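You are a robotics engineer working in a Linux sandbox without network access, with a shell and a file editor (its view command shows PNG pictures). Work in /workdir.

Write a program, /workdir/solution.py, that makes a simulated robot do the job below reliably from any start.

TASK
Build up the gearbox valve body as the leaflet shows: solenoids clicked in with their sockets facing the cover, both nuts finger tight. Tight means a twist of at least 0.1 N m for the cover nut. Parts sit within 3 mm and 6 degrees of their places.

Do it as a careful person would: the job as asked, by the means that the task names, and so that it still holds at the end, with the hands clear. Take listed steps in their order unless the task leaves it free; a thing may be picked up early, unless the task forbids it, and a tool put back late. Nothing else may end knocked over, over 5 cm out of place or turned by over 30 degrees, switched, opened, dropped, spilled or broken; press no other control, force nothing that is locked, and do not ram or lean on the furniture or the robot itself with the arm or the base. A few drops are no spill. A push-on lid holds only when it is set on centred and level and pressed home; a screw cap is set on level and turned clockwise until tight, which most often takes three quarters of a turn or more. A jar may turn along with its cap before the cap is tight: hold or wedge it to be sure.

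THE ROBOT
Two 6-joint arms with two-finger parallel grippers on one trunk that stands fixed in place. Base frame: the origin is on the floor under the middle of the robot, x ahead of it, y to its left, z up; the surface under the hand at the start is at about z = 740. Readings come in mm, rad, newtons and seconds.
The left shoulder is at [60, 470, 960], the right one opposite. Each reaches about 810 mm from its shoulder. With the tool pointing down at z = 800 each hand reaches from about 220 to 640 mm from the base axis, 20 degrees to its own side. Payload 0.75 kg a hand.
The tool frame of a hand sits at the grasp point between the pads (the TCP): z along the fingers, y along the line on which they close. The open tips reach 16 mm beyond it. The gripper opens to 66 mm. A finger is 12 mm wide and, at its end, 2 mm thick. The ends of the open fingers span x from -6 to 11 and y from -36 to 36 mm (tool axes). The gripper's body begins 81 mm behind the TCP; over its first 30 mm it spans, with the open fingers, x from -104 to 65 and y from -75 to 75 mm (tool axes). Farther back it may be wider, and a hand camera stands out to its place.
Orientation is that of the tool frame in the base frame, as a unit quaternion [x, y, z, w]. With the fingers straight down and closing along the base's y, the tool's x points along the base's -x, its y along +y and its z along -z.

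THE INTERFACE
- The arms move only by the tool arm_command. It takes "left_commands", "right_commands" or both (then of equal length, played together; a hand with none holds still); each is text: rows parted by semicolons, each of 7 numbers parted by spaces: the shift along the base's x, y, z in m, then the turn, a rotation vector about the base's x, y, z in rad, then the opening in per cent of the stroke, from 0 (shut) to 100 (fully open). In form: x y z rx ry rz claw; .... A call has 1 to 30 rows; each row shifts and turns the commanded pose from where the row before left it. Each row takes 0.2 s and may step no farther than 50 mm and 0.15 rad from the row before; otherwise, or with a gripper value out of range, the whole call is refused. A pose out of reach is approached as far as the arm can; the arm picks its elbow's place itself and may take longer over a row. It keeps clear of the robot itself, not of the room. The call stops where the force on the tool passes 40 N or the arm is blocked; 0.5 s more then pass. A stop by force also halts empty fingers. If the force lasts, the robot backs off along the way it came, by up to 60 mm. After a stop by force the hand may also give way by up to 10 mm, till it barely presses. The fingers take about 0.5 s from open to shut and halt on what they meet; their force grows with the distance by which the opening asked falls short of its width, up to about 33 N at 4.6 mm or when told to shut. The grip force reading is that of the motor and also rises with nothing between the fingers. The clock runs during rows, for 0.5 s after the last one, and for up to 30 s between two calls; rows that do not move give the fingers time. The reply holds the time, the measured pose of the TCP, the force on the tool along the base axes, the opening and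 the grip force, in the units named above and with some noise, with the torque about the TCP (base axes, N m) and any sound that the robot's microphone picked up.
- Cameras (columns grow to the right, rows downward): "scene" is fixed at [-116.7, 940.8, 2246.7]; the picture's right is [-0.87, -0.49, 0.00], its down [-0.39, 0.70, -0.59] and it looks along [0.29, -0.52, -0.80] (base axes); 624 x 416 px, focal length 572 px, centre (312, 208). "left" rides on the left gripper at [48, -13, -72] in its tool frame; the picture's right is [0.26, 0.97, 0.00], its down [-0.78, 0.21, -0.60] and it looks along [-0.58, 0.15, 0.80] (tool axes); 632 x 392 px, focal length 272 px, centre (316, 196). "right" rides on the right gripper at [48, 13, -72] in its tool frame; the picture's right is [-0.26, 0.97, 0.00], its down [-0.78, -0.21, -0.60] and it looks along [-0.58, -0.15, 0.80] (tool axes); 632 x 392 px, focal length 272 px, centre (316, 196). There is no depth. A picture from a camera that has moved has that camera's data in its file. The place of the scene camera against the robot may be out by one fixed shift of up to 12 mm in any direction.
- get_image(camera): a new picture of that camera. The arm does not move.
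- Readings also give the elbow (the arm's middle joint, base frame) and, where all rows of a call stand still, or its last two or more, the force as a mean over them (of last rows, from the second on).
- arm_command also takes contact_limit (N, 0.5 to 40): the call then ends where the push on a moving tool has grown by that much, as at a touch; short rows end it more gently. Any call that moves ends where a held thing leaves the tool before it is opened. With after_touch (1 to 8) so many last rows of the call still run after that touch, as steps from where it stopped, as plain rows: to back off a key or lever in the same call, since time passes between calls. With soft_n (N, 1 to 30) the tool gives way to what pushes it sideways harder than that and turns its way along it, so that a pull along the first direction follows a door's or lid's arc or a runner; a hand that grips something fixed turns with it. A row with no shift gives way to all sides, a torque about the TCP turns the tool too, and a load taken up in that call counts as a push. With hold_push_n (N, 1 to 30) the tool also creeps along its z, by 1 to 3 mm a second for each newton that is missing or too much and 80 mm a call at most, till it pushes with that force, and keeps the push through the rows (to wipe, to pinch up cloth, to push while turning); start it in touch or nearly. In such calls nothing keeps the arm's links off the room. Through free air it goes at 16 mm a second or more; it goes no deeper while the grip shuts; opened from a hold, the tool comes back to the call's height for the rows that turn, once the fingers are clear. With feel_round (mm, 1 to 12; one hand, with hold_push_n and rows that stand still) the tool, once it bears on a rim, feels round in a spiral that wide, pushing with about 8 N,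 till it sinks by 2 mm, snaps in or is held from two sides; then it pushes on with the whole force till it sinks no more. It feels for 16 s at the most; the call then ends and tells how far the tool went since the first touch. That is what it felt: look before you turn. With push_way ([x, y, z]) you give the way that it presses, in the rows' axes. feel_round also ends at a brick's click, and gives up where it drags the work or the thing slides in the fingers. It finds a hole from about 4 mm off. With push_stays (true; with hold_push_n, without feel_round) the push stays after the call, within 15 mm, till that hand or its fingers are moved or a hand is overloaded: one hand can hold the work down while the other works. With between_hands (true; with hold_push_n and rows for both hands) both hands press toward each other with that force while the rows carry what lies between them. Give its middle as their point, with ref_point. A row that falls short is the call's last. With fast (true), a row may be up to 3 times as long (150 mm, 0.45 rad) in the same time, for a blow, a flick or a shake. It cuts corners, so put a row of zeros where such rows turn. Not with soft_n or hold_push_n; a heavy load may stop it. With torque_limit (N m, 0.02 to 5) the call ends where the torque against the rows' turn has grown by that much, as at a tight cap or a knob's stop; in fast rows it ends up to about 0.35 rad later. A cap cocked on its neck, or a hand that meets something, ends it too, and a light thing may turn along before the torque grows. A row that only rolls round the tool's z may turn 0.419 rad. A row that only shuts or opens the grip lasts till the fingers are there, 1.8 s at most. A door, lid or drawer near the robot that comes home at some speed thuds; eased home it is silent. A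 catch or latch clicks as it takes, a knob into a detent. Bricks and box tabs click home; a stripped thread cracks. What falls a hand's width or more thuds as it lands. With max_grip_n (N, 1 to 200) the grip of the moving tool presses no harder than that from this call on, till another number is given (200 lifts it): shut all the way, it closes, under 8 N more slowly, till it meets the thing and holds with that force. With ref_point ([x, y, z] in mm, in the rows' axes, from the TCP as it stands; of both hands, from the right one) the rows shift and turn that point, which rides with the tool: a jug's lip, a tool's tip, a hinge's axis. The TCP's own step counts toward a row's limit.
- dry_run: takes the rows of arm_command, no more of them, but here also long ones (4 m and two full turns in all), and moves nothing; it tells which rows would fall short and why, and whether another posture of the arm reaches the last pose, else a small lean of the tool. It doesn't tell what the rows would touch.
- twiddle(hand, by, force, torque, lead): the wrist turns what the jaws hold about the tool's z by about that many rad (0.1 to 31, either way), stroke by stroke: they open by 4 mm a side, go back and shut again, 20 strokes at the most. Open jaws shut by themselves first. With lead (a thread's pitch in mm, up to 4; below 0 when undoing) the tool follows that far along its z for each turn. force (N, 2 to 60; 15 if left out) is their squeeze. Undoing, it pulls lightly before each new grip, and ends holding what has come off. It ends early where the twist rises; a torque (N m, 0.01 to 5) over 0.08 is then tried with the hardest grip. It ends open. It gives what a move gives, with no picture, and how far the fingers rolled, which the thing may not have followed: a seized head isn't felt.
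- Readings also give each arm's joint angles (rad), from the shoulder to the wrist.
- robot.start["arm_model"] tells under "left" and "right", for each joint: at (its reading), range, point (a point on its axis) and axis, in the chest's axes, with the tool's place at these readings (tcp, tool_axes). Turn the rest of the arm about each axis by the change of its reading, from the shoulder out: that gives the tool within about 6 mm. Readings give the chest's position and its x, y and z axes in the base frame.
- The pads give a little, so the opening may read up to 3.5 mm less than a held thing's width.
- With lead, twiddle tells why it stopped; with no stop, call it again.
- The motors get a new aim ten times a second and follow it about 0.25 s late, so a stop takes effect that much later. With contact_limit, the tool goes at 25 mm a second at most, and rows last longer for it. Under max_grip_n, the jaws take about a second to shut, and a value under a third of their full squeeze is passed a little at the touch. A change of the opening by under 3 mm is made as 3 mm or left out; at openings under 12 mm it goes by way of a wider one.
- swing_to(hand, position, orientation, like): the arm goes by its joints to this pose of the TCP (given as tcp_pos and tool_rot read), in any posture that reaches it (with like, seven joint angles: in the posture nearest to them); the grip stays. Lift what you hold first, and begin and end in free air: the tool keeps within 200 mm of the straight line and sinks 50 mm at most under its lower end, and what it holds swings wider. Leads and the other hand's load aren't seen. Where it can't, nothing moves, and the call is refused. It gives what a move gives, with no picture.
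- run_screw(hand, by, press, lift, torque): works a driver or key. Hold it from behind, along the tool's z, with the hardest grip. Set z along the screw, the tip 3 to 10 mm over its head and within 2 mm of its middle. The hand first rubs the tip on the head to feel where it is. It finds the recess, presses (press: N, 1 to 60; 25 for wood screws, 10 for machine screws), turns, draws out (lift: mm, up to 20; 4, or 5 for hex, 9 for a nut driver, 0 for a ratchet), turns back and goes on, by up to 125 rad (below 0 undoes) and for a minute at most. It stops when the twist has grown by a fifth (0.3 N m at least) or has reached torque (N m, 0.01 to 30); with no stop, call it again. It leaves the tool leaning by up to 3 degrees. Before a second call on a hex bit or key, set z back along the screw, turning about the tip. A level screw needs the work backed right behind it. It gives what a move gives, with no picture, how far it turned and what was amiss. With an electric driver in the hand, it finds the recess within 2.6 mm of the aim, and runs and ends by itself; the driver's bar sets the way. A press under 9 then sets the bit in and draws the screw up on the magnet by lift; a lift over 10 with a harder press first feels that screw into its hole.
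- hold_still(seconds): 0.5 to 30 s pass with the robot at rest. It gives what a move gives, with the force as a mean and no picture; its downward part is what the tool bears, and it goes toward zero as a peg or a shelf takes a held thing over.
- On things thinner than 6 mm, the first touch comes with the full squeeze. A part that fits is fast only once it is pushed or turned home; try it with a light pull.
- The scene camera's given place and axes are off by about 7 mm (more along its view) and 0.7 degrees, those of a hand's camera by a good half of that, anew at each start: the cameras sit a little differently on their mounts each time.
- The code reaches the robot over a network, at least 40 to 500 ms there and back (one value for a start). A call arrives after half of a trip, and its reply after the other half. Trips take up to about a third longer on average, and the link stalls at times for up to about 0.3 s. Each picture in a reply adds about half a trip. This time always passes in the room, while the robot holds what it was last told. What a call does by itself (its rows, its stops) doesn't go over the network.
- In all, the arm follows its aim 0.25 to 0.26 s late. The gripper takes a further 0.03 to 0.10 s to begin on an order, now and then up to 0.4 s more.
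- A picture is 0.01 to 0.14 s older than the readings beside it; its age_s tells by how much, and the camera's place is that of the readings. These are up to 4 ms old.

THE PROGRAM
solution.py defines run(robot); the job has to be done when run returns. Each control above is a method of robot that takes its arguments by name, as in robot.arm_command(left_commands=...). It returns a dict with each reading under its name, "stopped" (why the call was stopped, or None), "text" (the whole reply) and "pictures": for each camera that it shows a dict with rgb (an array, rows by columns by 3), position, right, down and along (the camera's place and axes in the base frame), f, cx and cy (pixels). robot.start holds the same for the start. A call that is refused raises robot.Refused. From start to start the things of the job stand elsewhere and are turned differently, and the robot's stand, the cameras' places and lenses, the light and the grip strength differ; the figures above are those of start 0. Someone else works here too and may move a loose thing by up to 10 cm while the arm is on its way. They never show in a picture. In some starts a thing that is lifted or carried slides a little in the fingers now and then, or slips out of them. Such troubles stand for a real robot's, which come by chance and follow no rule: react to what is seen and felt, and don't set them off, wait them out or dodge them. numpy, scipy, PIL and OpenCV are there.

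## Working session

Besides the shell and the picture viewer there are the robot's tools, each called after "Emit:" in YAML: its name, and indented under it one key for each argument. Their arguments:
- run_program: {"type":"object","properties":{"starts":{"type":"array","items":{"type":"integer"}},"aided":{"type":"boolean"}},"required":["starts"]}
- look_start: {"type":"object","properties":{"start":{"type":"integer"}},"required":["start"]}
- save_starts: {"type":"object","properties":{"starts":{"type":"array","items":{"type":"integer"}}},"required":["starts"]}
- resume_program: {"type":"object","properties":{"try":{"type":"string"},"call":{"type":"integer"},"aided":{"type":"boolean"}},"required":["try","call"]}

Start 0 reads:
t: 0.0
left_tcp_pos: [332.8, 117.7, 1009.8]
left_tool_rot: [0.002, 1.0, 0.006, -0.004]
left_wrist_force: [-0.2, -0.3, -0.6]
left_moment: [0.01, 0.0, -0.01]
left_opening: 66.0
left_gripper_force: 0.1
left_joint angles: [0.913, 0.314, 0.0, 1.314, 0.0, 1.529, 0.908]
left_elbow: [150.9, 351.9, 1226.9]
right_tcp_pos: [308.0, -173.1, 1094.1]
right_tool_rot: [-0.003, 1.0, -0.007, -0.004]
right_wrist_force: [-0.5, -0.2, -0.8]
right_moment: [0.01, 0.02, 0.02]
right_opening: 66.0
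right_gripper_force: 0.0
right_joint angles: [0.874, 0.113, 0.0, 1.316, -0.002, 1.728, 0.869]
right_elbow: [120.0, -398.8, 1251.0]
chest position: [0.0, -0.0, 960.0]
chest axes: [[1.0, 0.0004, 0.0], [-0.0004, 1.0, 0.0], [0.0, 0.0, 1.0]]
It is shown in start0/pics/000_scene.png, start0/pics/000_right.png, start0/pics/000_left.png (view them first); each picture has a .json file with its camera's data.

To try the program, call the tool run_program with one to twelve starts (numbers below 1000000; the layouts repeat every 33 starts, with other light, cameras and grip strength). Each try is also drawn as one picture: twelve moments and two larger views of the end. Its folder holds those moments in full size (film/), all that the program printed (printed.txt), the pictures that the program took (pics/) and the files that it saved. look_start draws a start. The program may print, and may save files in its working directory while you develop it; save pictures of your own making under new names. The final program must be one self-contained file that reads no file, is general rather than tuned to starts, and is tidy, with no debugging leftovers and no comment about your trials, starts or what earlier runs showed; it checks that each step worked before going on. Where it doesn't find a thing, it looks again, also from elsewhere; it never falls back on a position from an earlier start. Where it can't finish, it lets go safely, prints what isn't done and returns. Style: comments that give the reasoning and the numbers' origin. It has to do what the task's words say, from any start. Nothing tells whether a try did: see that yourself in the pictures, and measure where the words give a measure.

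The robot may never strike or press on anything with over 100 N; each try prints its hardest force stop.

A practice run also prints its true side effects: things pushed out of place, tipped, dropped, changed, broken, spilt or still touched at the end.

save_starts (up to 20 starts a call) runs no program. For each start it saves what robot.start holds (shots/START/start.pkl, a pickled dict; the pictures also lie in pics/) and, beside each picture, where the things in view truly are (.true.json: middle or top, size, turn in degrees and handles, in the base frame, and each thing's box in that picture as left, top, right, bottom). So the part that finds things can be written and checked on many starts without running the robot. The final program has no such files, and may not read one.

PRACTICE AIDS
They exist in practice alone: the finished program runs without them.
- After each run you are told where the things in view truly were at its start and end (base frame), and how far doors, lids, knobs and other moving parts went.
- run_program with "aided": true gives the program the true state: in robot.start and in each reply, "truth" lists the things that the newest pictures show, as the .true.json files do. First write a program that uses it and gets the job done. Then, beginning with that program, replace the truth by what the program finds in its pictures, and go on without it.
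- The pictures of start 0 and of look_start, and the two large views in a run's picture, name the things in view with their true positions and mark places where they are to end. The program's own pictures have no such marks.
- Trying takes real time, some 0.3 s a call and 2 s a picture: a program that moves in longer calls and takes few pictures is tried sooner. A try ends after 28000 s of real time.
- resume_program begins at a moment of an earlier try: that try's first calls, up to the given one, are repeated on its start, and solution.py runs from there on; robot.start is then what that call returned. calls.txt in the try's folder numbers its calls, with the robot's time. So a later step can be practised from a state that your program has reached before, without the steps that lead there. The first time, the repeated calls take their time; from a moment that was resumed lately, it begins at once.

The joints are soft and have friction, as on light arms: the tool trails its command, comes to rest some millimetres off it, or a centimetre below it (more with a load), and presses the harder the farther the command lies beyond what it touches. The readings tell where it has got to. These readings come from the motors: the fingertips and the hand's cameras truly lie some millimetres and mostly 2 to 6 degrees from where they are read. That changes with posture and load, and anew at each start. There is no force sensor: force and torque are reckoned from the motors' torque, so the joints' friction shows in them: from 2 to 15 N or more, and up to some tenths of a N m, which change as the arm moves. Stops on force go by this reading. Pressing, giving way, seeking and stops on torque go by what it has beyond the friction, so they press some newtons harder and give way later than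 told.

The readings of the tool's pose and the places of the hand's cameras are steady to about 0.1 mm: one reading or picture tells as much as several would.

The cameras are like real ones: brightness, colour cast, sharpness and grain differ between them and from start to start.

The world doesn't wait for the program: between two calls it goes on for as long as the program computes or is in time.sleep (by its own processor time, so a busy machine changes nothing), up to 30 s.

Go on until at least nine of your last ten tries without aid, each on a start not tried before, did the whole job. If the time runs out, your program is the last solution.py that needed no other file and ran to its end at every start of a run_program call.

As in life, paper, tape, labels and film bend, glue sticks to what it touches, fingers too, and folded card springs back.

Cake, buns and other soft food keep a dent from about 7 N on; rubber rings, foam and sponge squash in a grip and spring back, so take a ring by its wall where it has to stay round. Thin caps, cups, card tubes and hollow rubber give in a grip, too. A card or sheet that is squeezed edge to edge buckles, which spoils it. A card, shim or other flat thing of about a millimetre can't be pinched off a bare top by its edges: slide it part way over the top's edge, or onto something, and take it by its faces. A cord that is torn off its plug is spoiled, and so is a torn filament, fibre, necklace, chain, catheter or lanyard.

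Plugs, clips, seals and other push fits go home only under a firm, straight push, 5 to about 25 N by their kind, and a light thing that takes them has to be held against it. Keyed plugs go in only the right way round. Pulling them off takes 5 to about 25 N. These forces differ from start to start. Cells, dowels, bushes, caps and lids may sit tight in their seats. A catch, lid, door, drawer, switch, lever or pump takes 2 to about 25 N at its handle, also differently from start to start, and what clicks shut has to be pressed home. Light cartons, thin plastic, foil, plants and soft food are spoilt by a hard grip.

```bash
cd /workdir; ls -laR . | head -50; for f in start0/pics/*.json; do echo $f; cat $f; echo; done; nproc; free -g; python3 -c "import sys, numpy, scipy, cv2; print(sys.version, numpy.__version__, scipy.__version__, cv2.__version__)"
```

```text
.:
total 16
drwxr-xr-x  4 agent agent 4096 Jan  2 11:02 .
drwxr-xr-x 22 root  root  4096 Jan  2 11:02 ..
drwxr-xr-x  2 agent agent 4096 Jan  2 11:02 pics
drwxr-xr-x  3 agent agent 4096 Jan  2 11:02 start0

./pics:
total 8
drwxr-xr-x 2 agent agent 4096 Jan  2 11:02 .
drwxr-xr-x 4 agent agent 4096 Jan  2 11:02 ..

./start0:
total 12
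drwxr-xr-x 3 agent agent 4096 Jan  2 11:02 .
drwxr-xr-x 4 agent agent 4096 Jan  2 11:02 ..
drwxr-xr-x 2 agent agent 4096 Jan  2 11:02 pics

./start0/pics:
total 1136
drwxr-xr-x 2 agent agent   4096 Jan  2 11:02 .
drwxr-xr-x 3 agent agent   4096 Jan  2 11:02 ..
-rw-r--r-- 1 agent agent    193 Jan  1  1970 000_left.json
-rw-r--r-- 1 agent agent 313261 Jan  1  1970 000_left.png
-rw-r--r-- 1 agent agent    196 Jan  1  1970 000_right.json
-rw-r--r-- 1 agent agent 384378 Jan  1  1970 000_right.png
-rw-r--r-- 1 agent agent    197 Jan  1  1970 000_scene.json
-rw-r--r-- 1 agent agent 439094 Jan  1  1970 000_scene.png
start0/pics/000_left.json
{"position": [284.1, 103.0, 1082.0], "right": [-0.2524, 0.9676, 0.0137], "down": [0.7819, 0.1956, 0.592], "along": [0.57, 0.1601, -0.8058], "f": 271.8, "cx": 316.0, "cy": 196.0, "age_s": 0.101}
start0/pics/000_right.json
{"position": [259.7, -159.3, 1166.1], "right": [0.2516, 0.9678, -0.0148], "down": [0.782, -0.1943, 0.5922], "along": [0.5703, -0.1606, -0.8057], "f": 271.8, "cx": 316.0, "cy": 196.0, "age_s": 0.1}
start0/pics/000_scene.json
{"position": [-116.7, 940.8, 2246.7], "right": [-0.8718, -0.4898, 0.0], "down": [-0.3936, 0.7007, -0.595], "along": [0.2914, -0.5187, -0.8037], "f": 571.5, "cx": 312.0, "cy": 208.0, "age_s": 0.087}
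2
               total        used        free      shared  buff/cache   available
Mem:               3           0           3           0           0           3
Swap:              0           0           0
3.13.15 (main, Aug  5 2026, 12:25:43) [GCC 15.3.0] 2.3.5 1.16.1 4.12.0
```

View /workdir/start0/pics/000_scene.png

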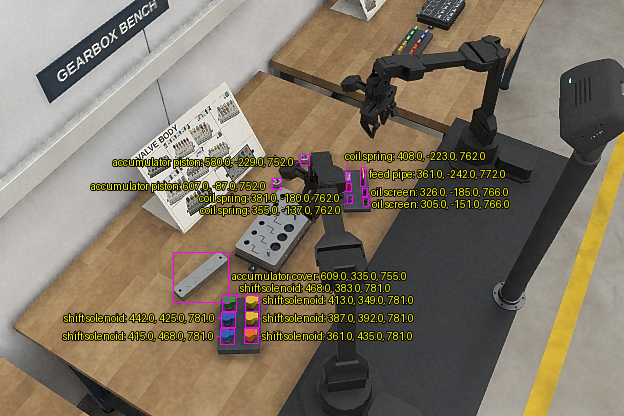

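View /workdir/start0/pics/000_left.png

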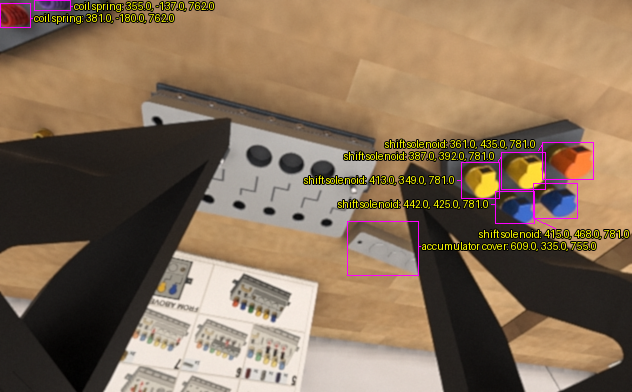

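View /workdir/start0/pics/000_right.png

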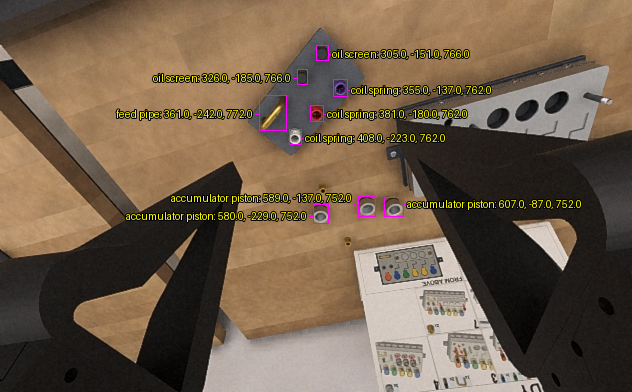

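Emit:
save_starts:
  starts: [0,1,2,3,4,5,6,7,8,9,10,11]

```text
shots/0: start.pkl, pics/000_scene.true.json, pics/000_right.true.json, pics/000_left.true.json
shots/1: start.pkl, pics/000_scene.true.json, pics/000_right.true.json, pics/000_left.true.json
shots/2: start.pkl, pics/000_scene.true.json, pics/000_right.true.json, pics/000_left.true.json
shots/3: start.pkl, pics/000_scene.true.json, pics/000_right.true.json, pics/000_left.true.json
shots/4: start.pkl, pics/000_scene.true.json, pics/000_right.true.json, pics/000_left.true.json
shots/5: start.pkl, pics/000_scene.true.json, pics/000_right.true.json, pics/000_left.true.json
shots/6: start.pkl, pics/000_scene.true.json, pics/000_right.true.json, pics/000_left.true.json
shots/7: start.pkl, pics/000_scene.true.json, pics/000_right.true.json, pics/000_left.true.json
shots/8: start.pkl, pics/000_scene.true.json, pics/000_right.true.json, pics/000_left.true.json
shots/9: start.pkl, pics/000_scene.true.json, pics/000_right.true.json, pics/000_left.true.json
shots/10: start.pkl, pics/000_scene.true.json, pics/000_right.true.json, pics/000_left.true.json
shots/11: start.pkl, pics/000_scene.true.json, pics/000_right.true.json, pics/000_left.true.json
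```

```bash
cd /workdir; ls -la shots/0 shots/0/pics; cat shots/0/pics/000_scene.true.json; echo; python3 -c "
import pickle
d=pickle.load(open('shots/0/start.pkl','rb'))
for k,v in d.items():
    if k=='pictures':
        for c,p in v.items(): print(c,{a:(b.shape if hasattr(b,'shape') and a=='rgb' else b) for a,b in p.items()})
    else: print(k,':',v)
"
```

```text
shots/0:
total 2232
drwxr-xr-x  3 agent agent    4096 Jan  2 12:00 .
drwxr-xr-x 14 agent agent    4096 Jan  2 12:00 ..
drwxr-xr-x  2 agent agent    4096 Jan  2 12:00 pics
-rw-r--r--  1 agent agent 2269885 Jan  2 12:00 start.pkl

shots/0/pics:
total 1152
drwxr-xr-x 2 agent agent   4096 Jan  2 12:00 .
drwxr-xr-x 3 agent agent   4096 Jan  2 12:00 ..
-rw-r--r-- 1 agent agent    193 Jan  1  1970 000_left.json
-rw-r--r-- 1 agent agent 311615 Jan  1  1970 000_left.png
-rw-r--r-- 1 agent agent   2555 Jan  1  1970 000_left.true.json
-rw-r--r-- 1 agent agent    196 Jan  1  1970 000_right.json
-rw-r--r-- 1 agent agent 390753 Jan  1  1970 000_right.png
-rw-r--r-- 1 agent agent   2588 Jan  1  1970 000_right.true.json
-rw-r--r-- 1 agent agent    197 Jan  1  1970 000_scene.json
-rw-r--r-- 1 agent agent 434846 Jan  1  1970 000_scene.png
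-rw-r--r-- 1 agent agent   2769 Jan  1  1970 000_scene.true.json
{"time_s": 0.0, "things": [{"name": "accumulator piston", "centre": [607.0, -87.0, 752.0], "size": [30.0, 30.0, 24.0], "yaw": -97.0, "tilt": 0, "foot_top_z": [740.0, 764.0], "box": [272, 178, 281, 189]}, {"name": "coil spring", "centre": [381.0, -180.0, 762.0], "size": [18.0, 18.0, 32.0], "yaw": -59.0, "tilt": 0, "foot_top_z": [746.0, 778.0], "box": [346, 183, 351, 191]}, {"name": "accumulator piston", "centre": [589.0, -137.0, 752.0], "size": [30.0, 30.0, 24.0], "yaw": -99.0, "tilt": 0, "foot_top_z": [740.0, 764.0]}, {"name": "coil spring", "centre": [408.0, -223.0, 762.0], "size": [18.0, 18.0, 32.0], "yaw": -59.0, "tilt": 0, "foot_top_z": [746.0, 778.0], "box": [345, 172, 350, 180]}, {"name": "accumulator piston", "centre": [580.0, -229.0, 752.0], "size": [30.0, 30.0, 24.0], "yaw": -61.0, "tilt": 0, "foot_top_z": [740.0, 764.0], "box": [300, 154, 309, 165]}, {"name": "coil spring", "centre": [355.0, -137.0, 762.0], "size": [18.0, 18.0, 32.0], "yaw": -59.0, "tilt": 0, "foot_top_z": [746.0, 778.0], "box": [347, 195, 352, 203]}, {"name": "oil screen", "centre": [305.0, -151.0, 766.0], "size": [14.0, 14.0, 40.0], "yaw": -59.0, "tilt": 0, "foot_top_z": [746.0, 786.0], "box": [363, 197, 368, 206]}, {"name": "oil screen", "centre": [326.0, -185.0, 766.0], "size": [14.0, 14.0, 40.0], "yaw": -59.0, "tilt": 0, "foot_top_z": [746.0, 786.0], "box": [362, 188, 367, 196]}, {"name": "feed pipe", "centre": [361.0, -242.0, 772.0], "size": [54.0, 10.0, 53.0], "yaw": -59.0, "tilt": 0, "foot_top_z": [746.0, 799.0], "box": [360, 167, 365, 186]}, {"name": "accumulator cover", "centre": [609.0, 335.0, 755.0], "size": [180.0, 44.0, 30.0], "yaw": -104.0, "tilt": 0, "foot_top_z": [740.0, 770.0], "box": [173, 252, 228, 302]}, {"name":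 "shift solenoid", "centre": [415.0, 468.0, 781.0], "size": [28.0, 37.0, 66.0], "yaw": -59.0, "tilt": 0, "foot_top_z": [748.0, 814.0], "box": [220, 328, 234, 344]}, {"name": "shift solenoid", "centre": [442.0, 425.0, 781.0], "size": [28.0, 37.0, 66.0], "yaw": -59.0, "tilt": 0, "foot_top_z": [748.0, 814.0], "box": [221, 312, 235, 327]}, {"name": "shift solenoid", "centre": [468.0, 383.0, 781.0], "size": [28.0, 37.0, 66.0], "yaw": -59.0, "tilt": 0, "foot_top_z": [748.0, 814.0], "box": [222, 295, 236, 311]}, {"name": "shift solenoid", "centre": [361.0, 435.0, 781.0], "size": [28.0, 37.0, 66.0], "yaw": -59.0, "tilt": 0, "foot_top_z": [748.0, 814.0], "box": [244, 328, 258, 343]}, {"name": "shift solenoid", "centre": [387.0, 392.0, 781.0], "size": [28.0, 37.0, 66.0], "yaw": -59.0, "tilt": 0, "foot_top_z": [748.0, 814.0], "box": [245, 311, 259, 327]}, {"name": "shift solenoid", "centre": [413.0, 349.0, 781.0], "size": [28.0, 37.0, 66.0], "yaw": -59.0, "tilt": 0, "foot_top_z": [748.0, 814.0], "box": [245, 295, 259, 311]}]}
stopped : None
text : t: 0.0
left_tcp_pos: [332.8, 117.7, 1009.8]
left_tool_rot: [0.002, 1.0, 0.006, -0.004]
left_wrist_force: [-0.2, -0.3, -0.6]
left_moment: [0.01, 0.0, -0.01]
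left_opening: 66.0
left_gripper_force: 0.1
left_joint angles: [0.913, 0.314, 0.0, 1.314, 0.0, 1.529, 0.908]
left_elbow: [150.9, 351.9, 1226.9]
right_tcp_pos: [308.0, -173.1, 1094.1]
right_tool_rot: [-0.003, 1.0, -0.007, -0.004]
right_wrist_force: [-0.5, -0.2, -0.8]
right_moment: [0.01, 0.02, 0.02]
right_opening: 66.0
right_gripper_force: 0.0
right_joint angles: [0.874, 0.113, 0.0, 1.316, -0.002, 1.728, 0.869]
right_elbow: [120.0, -398.8, 1251.0]
chest position: [0.0, -0.0, 960.0]
chest axes: [[1.0, 0.0004, 0.0], [-0.0004, 1.0, 0.0], [0.0, 0.0, 1.0]]
t : 0.0
left_tcp_pos : [332.8, 117.7, 1009.8]
left_tool_rot : [0.002, 1.0, 0.006, -0.004]
left_wrist_force : [-0.2, -0.3, -0.6]
left_moment : [0.01, 0.0, -0.01]
left_opening : 66.0
left_gripper_force : 0.1
left_joint angles : [0.913, 0.314, 0.0, 1.314, 0.0, 1.529, 0.908]
left_elbow : [150.9, 351.9, 1226.9]
right_tcp_pos : [308.0, -173.1, 1094.1]
right_tool_rot : [-0.003, 1.0, -0.007, -0.004]
right_wrist_force : [-0.5, -0.2, -0.8]
right_moment : [0.01, 0.02, 0.02]
right_opening : 66.0
right_gripper_force : 0.0
right_joint angles : [0.874, 0.113, 0.0, 1.316, -0.002, 1.728, 0.869]
right_elbow : [120.0, -398.8, 1251.0]
chest position : [0.0, -0.0, 960.0]
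chest axes : [[1.0, 0.0004, 0.0], [-0.0004, 1.0, 0.0], [0.0, 0.0, 1.0]]
scene {'position': array([-116.7,  940.8, 2246.7]), 'right': array([-0.8718, -0.4898,  0.    ]), 'down': array([-0.3936,  0.7007, -0.595 ]), 'along': array([ 0.2914, -0.5187, -0.8037]), 'f': 571.5, 'cx': 312.0, 'cy': 208.0, 'age_s': 0.087, 'rgb': (416, 624, 3)}
right {'position': array([ 259.7, -159.3, 1166.1]), 'right': array([ 0.2516,  0.9678, -0.0148]), 'down': array([ 0.782 , -0.1943,  0.5922]), 'along': array([ 0.5703, -0.1606, -0.8057]), 'f': 271.8, 'cx': 316.0, 'cy': 196.0, 'age_s': 0.1, 'rgb': (392, 632, 3)}
left {'position': array([ 284.1,  103. , 1082. ]), 'right': array([-0.2524,  0.9676,  0.0137]), 'down': array([0.7819, 0.1956, 0.592 ]), 'along': array([ 0.57  ,  0.1601, -0.8058]), 'f': 271.8, 'cx': 316.0, 'cy': 196.0, 'age_s': 0.101, 'rgb': (392, 632, 3)}
arm_model : {'left': {'at': [0.91211, 0.31416, 0.0, 1.31476, 0.00052, 1.52804, 0.9074], 'range': [[-3.05433, 3.05433], [-1.81514, 1.22173], [0.0, 0.0], [0.03491, 3.10669], [-3.05433, 3.05433], [-1.8326, 2.19911], [-3.05433, 3.05433]], 'point': [[60.0, 470.0, -48.0], [60.0, 470.0, 0.0], [60.0, 470.0, 0.0], [151.4, 351.9, 266.9], [273.6, 194.0, 255.3], [334.7, 115.1, 249.5], [333.7, 116.3, 144.7]], 'axis': [[0.0, 0.0, -1.0], [0.7908, 0.6121, 0.0], [0.0, 0.0, 0.0], [0.7908, 0.6121, 0.0], [-0.6111, 0.7894, 0.0581], [0.7908, 0.6121, -0.0005], [0.0099, -0.0119, 0.9999]], 'slides': [False, False, False, False, False, False, False], 'tcp': [332.8, 117.4, 49.8], 'tool_axes': [[-1.0, 0.0037, 0.0091], [0.0038, 0.9999, 0.0118], [-0.0091, 0.0119, -0.9999]]}, 'right': {'at': [0.87528, 0.11292, 0.0, 1.3165, -0.0014, 1.72857, 0.87005], 'range': [[-3.05433, 3.05433], [-1.81514, 1.22173], [0.0, 0.0], [0.03491, 3.10669], [-3.05433, 3.05433], [-1.8326, 2.19911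], [-3.05433, 3.05433]], 'point': [[60.0, -470.0, -48.1], [60.0, -470.0, 0.0], [60.0, -470.0, 0.0], [119.6, -398.6, 291.4], [246.5, -246.6, 319.5], [309.9, -170.6, 333.6], [308.9, -172.0, 228.9]], 'axis': [[0.0, 0.0, 1.0], [-0.7677, 0.6408, 0.0], [0.0, 0.0, 0.0], [-0.7677, 0.6408, 0.0], [0.6344, 0.7601, 0.1408], [-0.7676, 0.641, -0.0014], [-0.0095, -0.0135, -0.9999]], 'slides': [False, False, False, False, False, False, False], 'tcp': [308.1, -173.3, 133.9], 'tool_axes': [[-1.0, -0.0042, 0.0087], [-0.0044, 0.9999, -0.0134], [-0.0087, -0.0135, -0.9999]]}}
```

```bash
cd /workdir; mkdir -p tmp; cat > tmp/m.py <<'E'
import sys, cv2, numpy as np
def mont(files, cols, out, scale=1):
    ims=[cv2.imread(f) for f in files]
    h=max(i.shape[0] for i in ims); w=max(i.shape[1] for i in ims)
    rows=(len(ims)+cols-1)//cols
    M=np.zeros((rows*h,cols*w,3),np.uint8)
    for k,i in enumerate(ims):
        M[(k//cols)*h:(k//cols)*h+i.shape[0],(k%cols)*w:(k%cols)*w+i.shape[1]]=i
    if scale!=1: M=cv2.resize(M,None,fx=scale,fy=scale,interpolation=cv2.INTER_CUBIC if scale>1 else cv2.INTER_AREA)
    cv2.imwrite(out,M)
if __name__=='__main__':
    mont(sys.argv[4:],int(sys.argv[2]),sys.argv[1],float(sys.argv[3]))
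E
python3 tmp/m.py tmp/a.png 3 1 shots/{0,1,2,3,4,5,6,7,8}/pics/000_scene.png
python3 -c "
import cv2
i=cv2.imread('shots/0/pics/000_scene.png')[90:370,120:400]
cv2.imwrite('tmp/b.png',cv2.resize(i,None,fx=4,fy=4,interpolation=cv2.INTER_CUBIC))"
```

```text
(no output)
```

View /workdir/tmp/a.png

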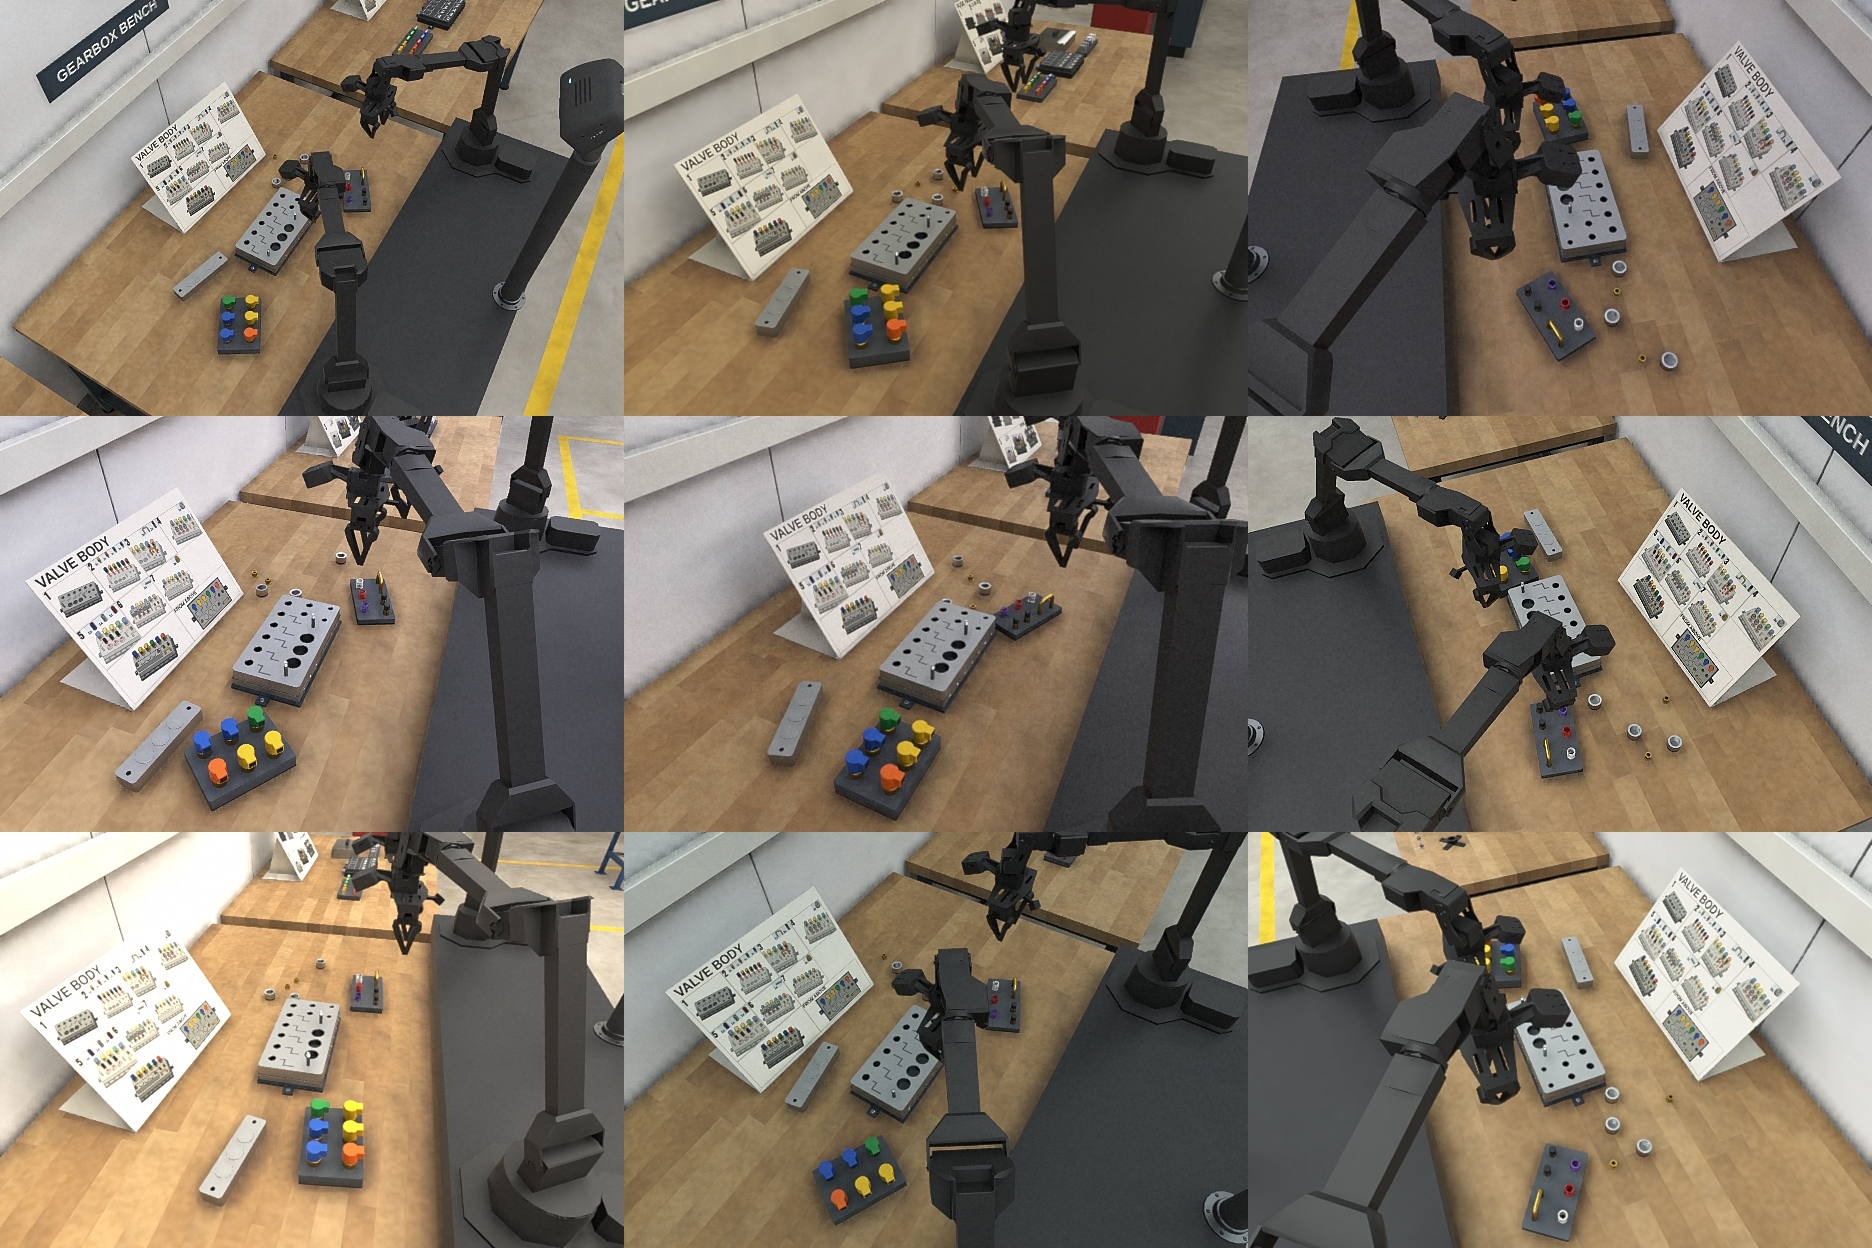

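View /workdir/tmp/b.png

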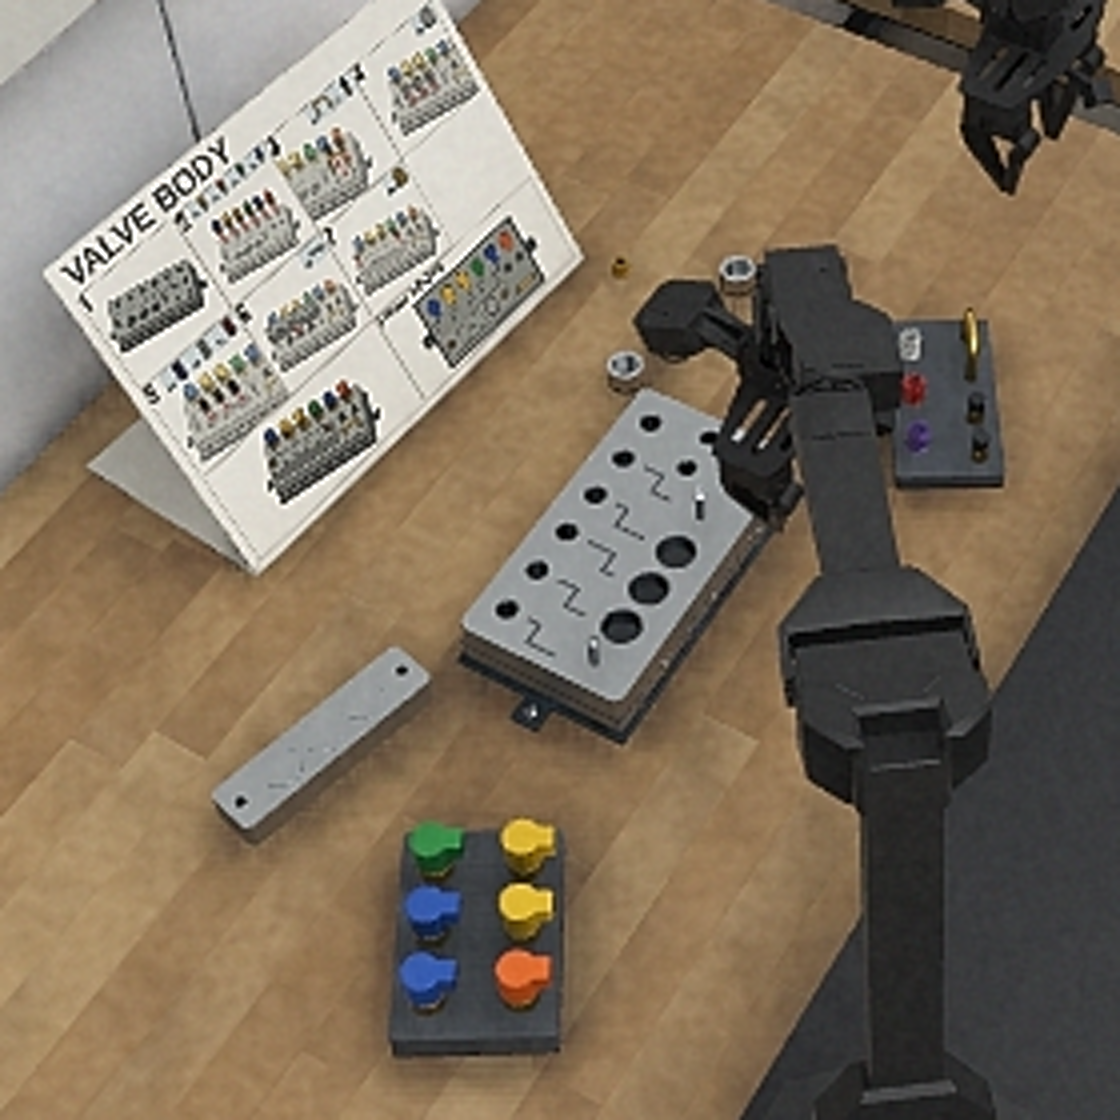

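Emit:
save_starts:
  starts: [12,13,14,15,16,17,18,19,20,21,22,23,24,25,26,27,28,29,30,31]

```text
shots/12: start.pkl, pics/000_scene.true.json, pics/000_right.true.json, pics/000_left.true.json
shots/13: start.pkl, pics/000_scene.true.json, pics/000_right.true.json, pics/000_left.true.json
shots/14: start.pkl, pics/000_scene.true.json, pics/000_right.true.json, pics/000_left.true.json
shots/15: start.pkl, pics/000_scene.true.json, pics/000_right.true.json, pics/000_left.true.json
shots/16: start.pkl, pics/000_scene.true.json, pics/000_right.true.json, pics/000_left.true.json
shots/17: start.pkl, pics/000_scene.true.json, pics/000_right.true.json, pics/000_left.true.json
shots/18: start.pkl, pics/000_scene.true.json, pics/000_right.true.json, pics/000_left.true.json
shots/19: start.pkl, pics/000_scene.true.json, pics/000_right.true.json, pics/000_left.true.json
shots/20: start.pkl, pics/000_scene.true.json, pics/000_right.true.json, pics/000_left.true.json
shots/21: start.pkl, pics/000_scene.true.json, pics/000_right.true.json, pics/000_left.true.json
shots/22: start.pkl, pics/000_scene.true.json, pics/000_right.true.json, pics/000_left.true.json
shots/23: start.pkl, pics/000_scene.true.json, pics/000_right.true.json, pics/000_left.true.json
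shots/24: start.pkl, pics/000_scene.true.json, pics/000_right.true.json, pics/000_left.true.json
shots/25: start.pkl, pics/000_scene.true.json, pics/000_right.true.json, pics/000_left.true.json
shots/26: start.pkl, pics/000_scene.true.json, pics/000_right.true.json, pics/000_left.true.json
shots/27: start.pkl, pics/000_scene.true.json, pics/000_right.true.json, pics/000_left.true.json
shots/28: start.pkl, pics/000_scene.true.json, pics/000_right.true.json, pics/000_left.true.json
shots/29: start.pkl, pics/000_scene.true.json, pics/000_right.true.json, pics/000_left.true.json
shots/30: start.pkl, pics/000_scene.true.json, pics/000_right.true.json, pics/000_left.true.json
shots/31: start.pkl, pics/000_scene.true.json, pics/000_right.true.json, pics/000_left.true.json
```

Emit:
save_starts:
  starts: [32,33,34,35,66,67]

```text
shots/32: start.pkl, pics/000_scene.true.json, pics/000_right.true.json, pics/000_left.true.json
shots/33: start.pkl, pics/000_scene.true.json, pics/000_right.true.json, pics/000_left.true.json
shots/34: start.pkl, pics/000_scene.true.json, pics/000_right.true.json, pics/000_left.true.json
shots/35: start.pkl, pics/000_scene.true.json, pics/000_right.true.json, pics/000_left.true.json
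shots/66: start.pkl, pics/000_scene.true.json, pics/000_right.true.json, pics/000_left.true.json
shots/67: start.pkl, pics/000_scene.true.json, pics/000_right.true.json, pics/000_left.true.json
```

```bash
cd /workdir; python3 tmp/m.py tmp/a.png 3 1 shots/{9,10,11,12,13,14,15,16,17,18,19,20}/pics/000_scene.png; python3 tmp/m.py tmp/b.png 3 1 shots/{21,22,23,24,25,26,27,28,29,30,31,32}/pics/000_scene.png
python3 - <<'E'
import json,glob,pickle,collections
for s in list(range(36))+[66,67]:
    th={}
    for c in ('scene','left','right'):
        for t in json.load(open(f'shots/{s}/pics/000_{c}.true.json'))['things']:
            th[(t['name'],tuple(t['centre']))]=t
    d=pickle.load(open(f'shots/{s}/start.pkl','rb'))
    c=collections.Counter(k[0] for k in th)
    P=d['pictures']
    print(s,dict(c),d['left_tcp_pos'],d['right_tcp_pos'],d['chest position'],P['scene']['position'],P['scene']['f'],P['left']['f'],P['right']['f'],P['left']['rgb'].shape,P['scene']['rgb'].shape, min(t['foot_top_z'][0] for t in th.values()))
E
```

```text
0 {'accumulator piston': 3, 'coil spring': 3, 'oil screen': 2, 'feed pipe': 1, 'accumulator cover': 1, 'shift solenoid': 6} [332.8, 117.7, 1009.8] [308.0, -173.1, 1094.1] [0.0, -0.0, 960.0] [-116.7  940.8 2246.7] 571.5 271.8 271.8 (392, 632, 3) (416, 624, 3) 740.0
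1 {'accumulator piston': 3, 'coil spring': 3, 'oil screen': 2, 'feed pipe': 1, 'accumulator cover': 1, 'shift solenoid': 6} [342.1, 85.0, 987.1] [349.8, -228.1, 1085.0] [-0.0, -0.1, 960.0] [ -35.  1030.  1595.7] 571.5 271.8 271.8 (392, 632, 3) (416, 624, 3) 740.0
2 {'accumulator piston': 3, 'coil spring': 3, 'oil screen': 2, 'feed pipe': 1, 'accumulator cover': 1, 'shift solenoid': 6} [339.1, 95.8, 988.1] [301.5, -184.4, 1105.7] [-0.1, -0.1, 960.0] [ 333.2 -503.7 1611.9] 433.0 271.8 271.8 (392, 632, 3) (416, 624, 3) 740.0
3 {'accumulator piston': 3, 'coil spring': 3, 'oil screen': 2, 'feed pipe': 1, 'accumulator cover': 1, 'shift solenoid': 6} [345.9, 67.7, 1035.7] [320.2, -147.7, 1023.5] [0.1, -0.1, 960.0] [ 195.2  778.  1464.5] 465.1 271.8 271.8 (392, 632, 3) (416, 624, 3) 740.0
4 {'accumulator piston': 3, 'coil spring': 3, 'oil screen': 2, 'feed pipe': 1, 'accumulator cover': 1, 'shift solenoid': 6} [281.9, 62.1, 1046.9] [347.2, -231.7, 1064.7] [0.1, 0.0, 959.8] [ 144.2  808.5 1444.5] 489.7 271.8 271.8 (392, 632, 3) (416, 624, 3) 740.0
5 {'accumulator piston': 3, 'coil spring': 3, 'oil screen': 2, 'feed pipe': 1, 'accumulator cover': 1, 'shift solenoid': 6} [344.1, 74.5, 987.2] [389.2, -212.0, 1013.2] [0.2, 0.1, 960.0] [ 238.  -676.4 1928.7] 571.5 271.8 271.8 (392, 632, 3) (416, 624, 3) 740.0
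6 {'accumulator piston': 3, 'coil spring': 3, 'oil screen': 2, 'feed pipe': 1, 'accumulator cover': 1, 'shift solenoid': 6} [284.8, 44.8, 1038.2] [311.9, -166.3, 1047.0] [-0.1, -0.0, 959.8] [ 325.7  848.5 1428.6] 420.9 271.8 271.8 (392, 632, 3) (416, 624, 3) 740.0
7 {'accumulator piston': 3, 'coil spring': 3, 'oil screen': 2, 'feed pipe': 1, 'accumulator cover': 1, 'shift solenoid': 6} [350.9, 13.8, 986.2] [396.5, -280.9, 1034.7] [0.2, 0.1, 959.7] [ 133.8  435.1 1660.1] 431.6 271.8 271.8 (392, 632, 3) (416, 624, 3) 740.0
8 {'accumulator piston': 3, 'coil spring': 3, 'oil screen': 2, 'feed pipe': 1, 'accumulator cover': 1, 'shift solenoid': 5, 'cover nut': 1} [334.5, 110.9, 987.9] [315.4, -159.1, 1070.0] [0.0, 0.2, 960.0] [ 263.7 -503.3 1634.9] 440.6 271.8 271.8 (392, 632, 3) (416, 624, 3) 740.0
9 {'accumulator piston': 3, 'coil spring': 3, 'oil screen': 2, 'feed pipe': 1, 'accumulator cover': 1, 'shift solenoid': 6} [330.6, 123.3, 987.4] [341.6, -239.4, 1050.5] [-0.0, -0.1, 960.2] [ -63.9  637.2 1928. ] 571.5 271.8 271.8 (392, 632, 3) (416, 624, 3) 740.0
10 {'accumulator piston': 3, 'coil spring': 3, 'oil screen': 2, 'feed pipe': 1, 'accumulator cover': 1, 'shift solenoid': 6} [346.3, 64.4, 1024.8] [340.9, -240.7, 1090.2] [-0.0, -0.1, 959.8] [ 183.7  757.1 1566.8] 446.4 271.8 271.8 (392, 632, 3) (416, 624, 3) 740.0
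11 {'accumulator piston': 3, 'coil spring': 3, 'oil screen': 2, 'feed pipe': 1, 'accumulator cover': 1, 'shift solenoid': 6} [340.0, 90.5, 987.1] [299.6, -187.6, 1112.7] [-0.1, -0.0, 959.9] [ 194.9  806.8 1464.1] 479.7 271.8 271.8 (392, 632, 3) (416, 624, 3) 740.0
12 {'accumulator piston': 3, 'coil spring': 3, 'oil screen': 2, 'feed pipe': 1, 'accumulator cover': 1, 'shift solenoid': 6} [282.8, 54.4, 1043.1] [334.8, -338.5, 1070.6] [0.0, -0.1, 960.1] [ 307.4 -569.2 1642.8] 464.3 271.8 271.8 (392, 632, 3) (416, 624, 3) 740.0
13 {'accumulator piston': 3, 'coil spring': 3, 'oil screen': 2, 'feed pipe': 1, 'accumulator cover': 1, 'shift solenoid': 6} [284.1, 47.5, 1047.3] [360.3, -261.7, 1025.4] [-0.0, -0.1, 959.9] [ 224.6  764.6 1495.8] 430.7 271.8 271.8 (392, 632, 3) (416, 624, 3) 740.0
14 {'accumulator piston': 3, 'coil spring': 3, 'oil screen': 2, 'feed pipe': 1, 'accumulator cover': 1, 'shift solenoid': 6} [283.4, 52.0, 1048.6] [385.6, -255.4, 1009.2] [0.0, -0.1, 960.0] [ 151.4  737.7 1405.5] 459.2 271.8 271.8 (392, 632, 3) (416, 624, 3) 740.0
15 {'accumulator piston': 3, 'coil spring': 3, 'oil screen': 2, 'feed pipe': 1, 'accumulator cover': 1, 'shift solenoid': 6} [338.1, 95.9, 987.7] [360.6, -270.5, 1045.4] [0.1, -0.1, 959.9] [ 228.4 1074.2 1706.7] 571.5 271.8 271.8 (392, 632, 3) (416, 624, 3) 740.0
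16 {'accumulator piston': 3, 'coil spring': 3, 'oil screen': 2, 'feed pipe': 1, 'accumulator cover': 1, 'shift solenoid': 6} [341.1, 89.1, 1017.6] [309.0, -171.3, 1110.9] [0.1, -0.1, 960.1] [-152.9 -798.  1624.9] 571.5 271.8 271.8 (392, 632, 3) (416, 624, 3) 740.0
17 {'accumulator piston': 3, 'coil spring': 3, 'oil screen': 2, 'feed pipe': 1, 'accumulator cover': 1, 'shift solenoid': 6} [345.1, 69.6, 1023.0] [341.3, -239.7, 1035.4] [0.0, 0.0, 960.1] [-198.5 -398.9 1389. ] 536.5 271.8 271.8 (392, 632, 3) (416, 624, 3) 740.0
18 {'accumulator piston': 3, 'coil spring': 3, 'oil screen': 2, 'feed pipe': 1, 'accumulator cover': 1, 'shift solenoid': 6} [279.6, 71.8, 1046.4] [452.5, -340.4, 1033.8] [0.1, -0.0, 959.8] [ 347.6 -631.8 1539.2] 438.4 271.8 271.8 (392, 632, 3) (416, 624, 3) 740.0
19 {'accumulator piston': 3, 'coil spring': 3, 'oil screen': 2, 'feed pipe': 1, 'accumulator cover': 1, 'shift solenoid': 6} [349.4, 40.1, 986.2] [405.9, -312.2, 1013.3] [-0.0, -0.1, 959.9] [ 426.4  765.5 1380.1] 430.4 271.8 271.8 (392, 632, 3) (416, 624, 3) 740.0
20 {'accumulator piston': 3, 'coil spring': 3, 'oil screen': 2, 'feed pipe': 1, 'accumulator cover': 1, 'shift solenoid': 6} [349.2, 41.5, 1019.7] [399.9, -349.0, 1042.1] [-0.1, 0.1, 959.9] [   92.8 -1048.   1557.5] 571.5 271.8 271.8 (392, 632, 3) (416, 624, 3) 740.0
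21 {'accumulator piston': 3, 'coil spring': 3, 'oil screen': 2, 'feed pipe': 1, 'accumulator cover': 1, 'shift solenoid': 6} [334.9, 110.5, 987.3] [317.0, -156.1, 1047.4] [-0.1, -0.0, 960.1] [-147.1  787.2 2238.2] 571.5 271.8 271.8 (392, 632, 3) (416, 624, 3) 740.0
22 {'accumulator piston': 3, 'coil spring': 3, 'oil screen': 2, 'feed pipe': 1, 'accumulator cover': 1, 'shift solenoid': 6} [340.1, 91.8, 1021.6] [373.6, -184.1, 988.0] [-0.0, -0.1, 960.0] [ 168.5 -537.7 1542.4] 509.7 271.8 271.8 (392, 632, 3) (416, 624, 3) 740.0
23 {'accumulator piston': 3, 'coil spring': 3, 'oil screen': 2, 'feed pipe': 1, 'accumulator cover': 1, 'shift solenoid': 6} [350.8, 19.3, 986.0] [325.0, -263.2, 1116.4] [-0.1, 0.1, 960.1] [ 223.3  710.5 1459.2] 495.6 271.8 271.8 (392, 632, 3) (416, 624, 3) 740.0
24 {'accumulator piston': 3, 'coil spring': 3, 'oil screen': 2, 'feed pipe': 1, 'accumulator cover': 1, 'shift solenoid': 6} [346.9, 61.9, 987.1] [360.5, -210.0, 1032.3] [0.0, 0.1, 959.9] [  29.  -830.8 1744.1] 571.5 271.8 271.8 (392, 632, 3) (416, 624, 3) 740.0
25 {'accumulator piston': 3, 'coil spring': 3, 'oil screen': 2, 'feed pipe': 1, 'accumulator cover': 1, 'shift solenoid': 6} [332.8, 117.3, 1016.9] [396.1, -262.0, 1043.1] [0.0, -0.1, 960.0] [ -269.  -1083.6  1886.8] 571.5 271.8 271.8 (392, 632, 3) (416, 624, 3) 740.0
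26 {'accumulator piston': 3, 'coil spring': 3, 'oil screen': 2, 'feed pipe': 1, 'accumulator cover': 1, 'shift solenoid': 6} [336.5, 107.2, 1032.6] [356.1, -217.4, 1062.5] [0.1, 0.0, 959.8] [ 179.5  775.3 1510.9] 468.5 271.8 271.8 (392, 632, 3) (416, 624, 3) 740.0
27 {'accumulator piston': 3, 'coil spring': 3, 'oil screen': 2, 'feed pipe': 1, 'accumulator cover': 1, 'shift solenoid': 6} [346.4, 65.3, 1034.3] [386.8, -322.8, 1085.7] [0.1, -0.2, 960.2] [   50.  -1015.2  1579.6] 571.5 271.8 271.8 (392, 632, 3) (416, 624, 3) 740.0
28 {'accumulator piston': 3, 'coil spring': 3, 'oil screen': 2, 'feed pipe': 1, 'accumulator cover': 1, 'shift solenoid': 6} [272.0, 98.5, 1065.9] [298.4, -189.9, 1102.3] [0.1, 0.2, 960.0] [ 284.  -695.  1379.8] 464.2 271.8 271.8 (392, 632, 3) (416, 624, 3) 740.0
29 {'accumulator piston': 3, 'coil spring': 3, 'oil screen': 2, 'feed pipe': 1, 'accumulator cover': 1, 'shift solenoid': 6} [279.4, 71.8, 1053.9] [320.9, -146.5, 1046.1] [0.1, 0.0, 960.0] [ 294.4  847.3 1469.3] 473.5 271.8 271.8 (392, 632, 3) (416, 624, 3) 740.0
30 {'accumulator piston': 3, 'coil spring': 3, 'oil screen': 2, 'feed pipe': 1, 'accumulator cover': 1, 'shift solenoid': 6} [287.5, -9.9, 1008.1] [400.5, -412.3, 1115.4] [-0.0, -0.0, 959.9] [ 164.5  624.7 1447.3] 471.0 271.8 271.8 (392, 632, 3) (416, 624, 3) 740.0
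31 {'accumulator piston': 3, 'coil spring': 3, 'oil screen': 2, 'feed pipe': 1, 'accumulator cover': 1, 'shift solenoid': 6} [285.2, 40.9, 1050.8] [336.6, -246.3, 1021.9] [-0.0, 0.1, 960.0] [ 157.6 -540.7 1539.8] 466.3 271.8 271.8 (392, 632, 3) (416, 624, 3) 740.0
32 {'accumulator piston': 3, 'coil spring': 3, 'oil screen': 2, 'feed pipe': 1, 'accumulator cover': 1, 'shift solenoid': 6} [332.8, 117.6, 1050.3] [300.2, -186.6, 1079.8] [-0.1, -0.1, 960.0] [ 264.9 -608.8 1920.1] 571.5 271.8 271.8 (392, 632, 3) (416, 624, 3) 740.0
33 {'accumulator piston': 3, 'coil spring': 3, 'oil screen': 2, 'feed pipe': 1, 'accumulator cover': 1, 'shift solenoid': 6} [326.2, 135.4, 1033.5] [365.6, -201.0, 1046.1] [-0.2, -0.0, 960.0] [-275.8 -449.9 1794.8] 571.5 271.8 271.8 (392, 632, 3) (416, 624, 3) 740.0
34 {'accumulator piston': 3, 'coil spring': 3, 'oil screen': 2, 'feed pipe': 1, 'accumulator cover': 1, 'shift solenoid': 6} [344.8, 71.6, 987.2] [344.5, -236.4, 1056.1] [0.2, -0.0, 960.0] [ 151.3 1055.2 1661.4] 571.5 271.8 271.8 (392, 632, 3) (416, 624, 3) 740.0
35 {'accumulator piston': 3, 'coil spring': 3, 'oil screen': 2, 'feed pipe': 1, 'accumulator cover': 1, 'shift solenoid': 6} [345.5, 68.5, 1034.5] [357.0, -216.7, 1060.4] [0.1, 0.2, 959.9] [ 322.3  690.1 1540.4] 417.0 271.8 271.8 (392, 632, 3) (416, 624, 3) 740.0
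66 {'accumulator piston': 3, 'coil spring': 3, 'oil screen': 1, 'feed pipe': 1, 'accumulator cover': 1, 'shift solenoid': 6, 'cover nut': 1} [325.6, 136.7, 988.4] [378.2, -175.0, 987.8] [-0.1, -0.1, 959.9] [-320.8 -986.9 1903. ] 571.5 271.8 271.8 (392, 632, 3) (416, 624, 3) 740.0
67 {'accumulator piston': 3, 'coil spring': 3, 'oil screen': 2, 'feed pipe': 1, 'accumulator cover': 1, 'shift solenoid': 6} [330.7, 123.7, 1029.8] [316.6, -156.5, 1056.1] [-0.1, -0.1, 959.8] [  99.8 1036.1 1665. ] 571.5 271.8 271.8 (392, 632, 3) (416, 624, 3) 740.0
```

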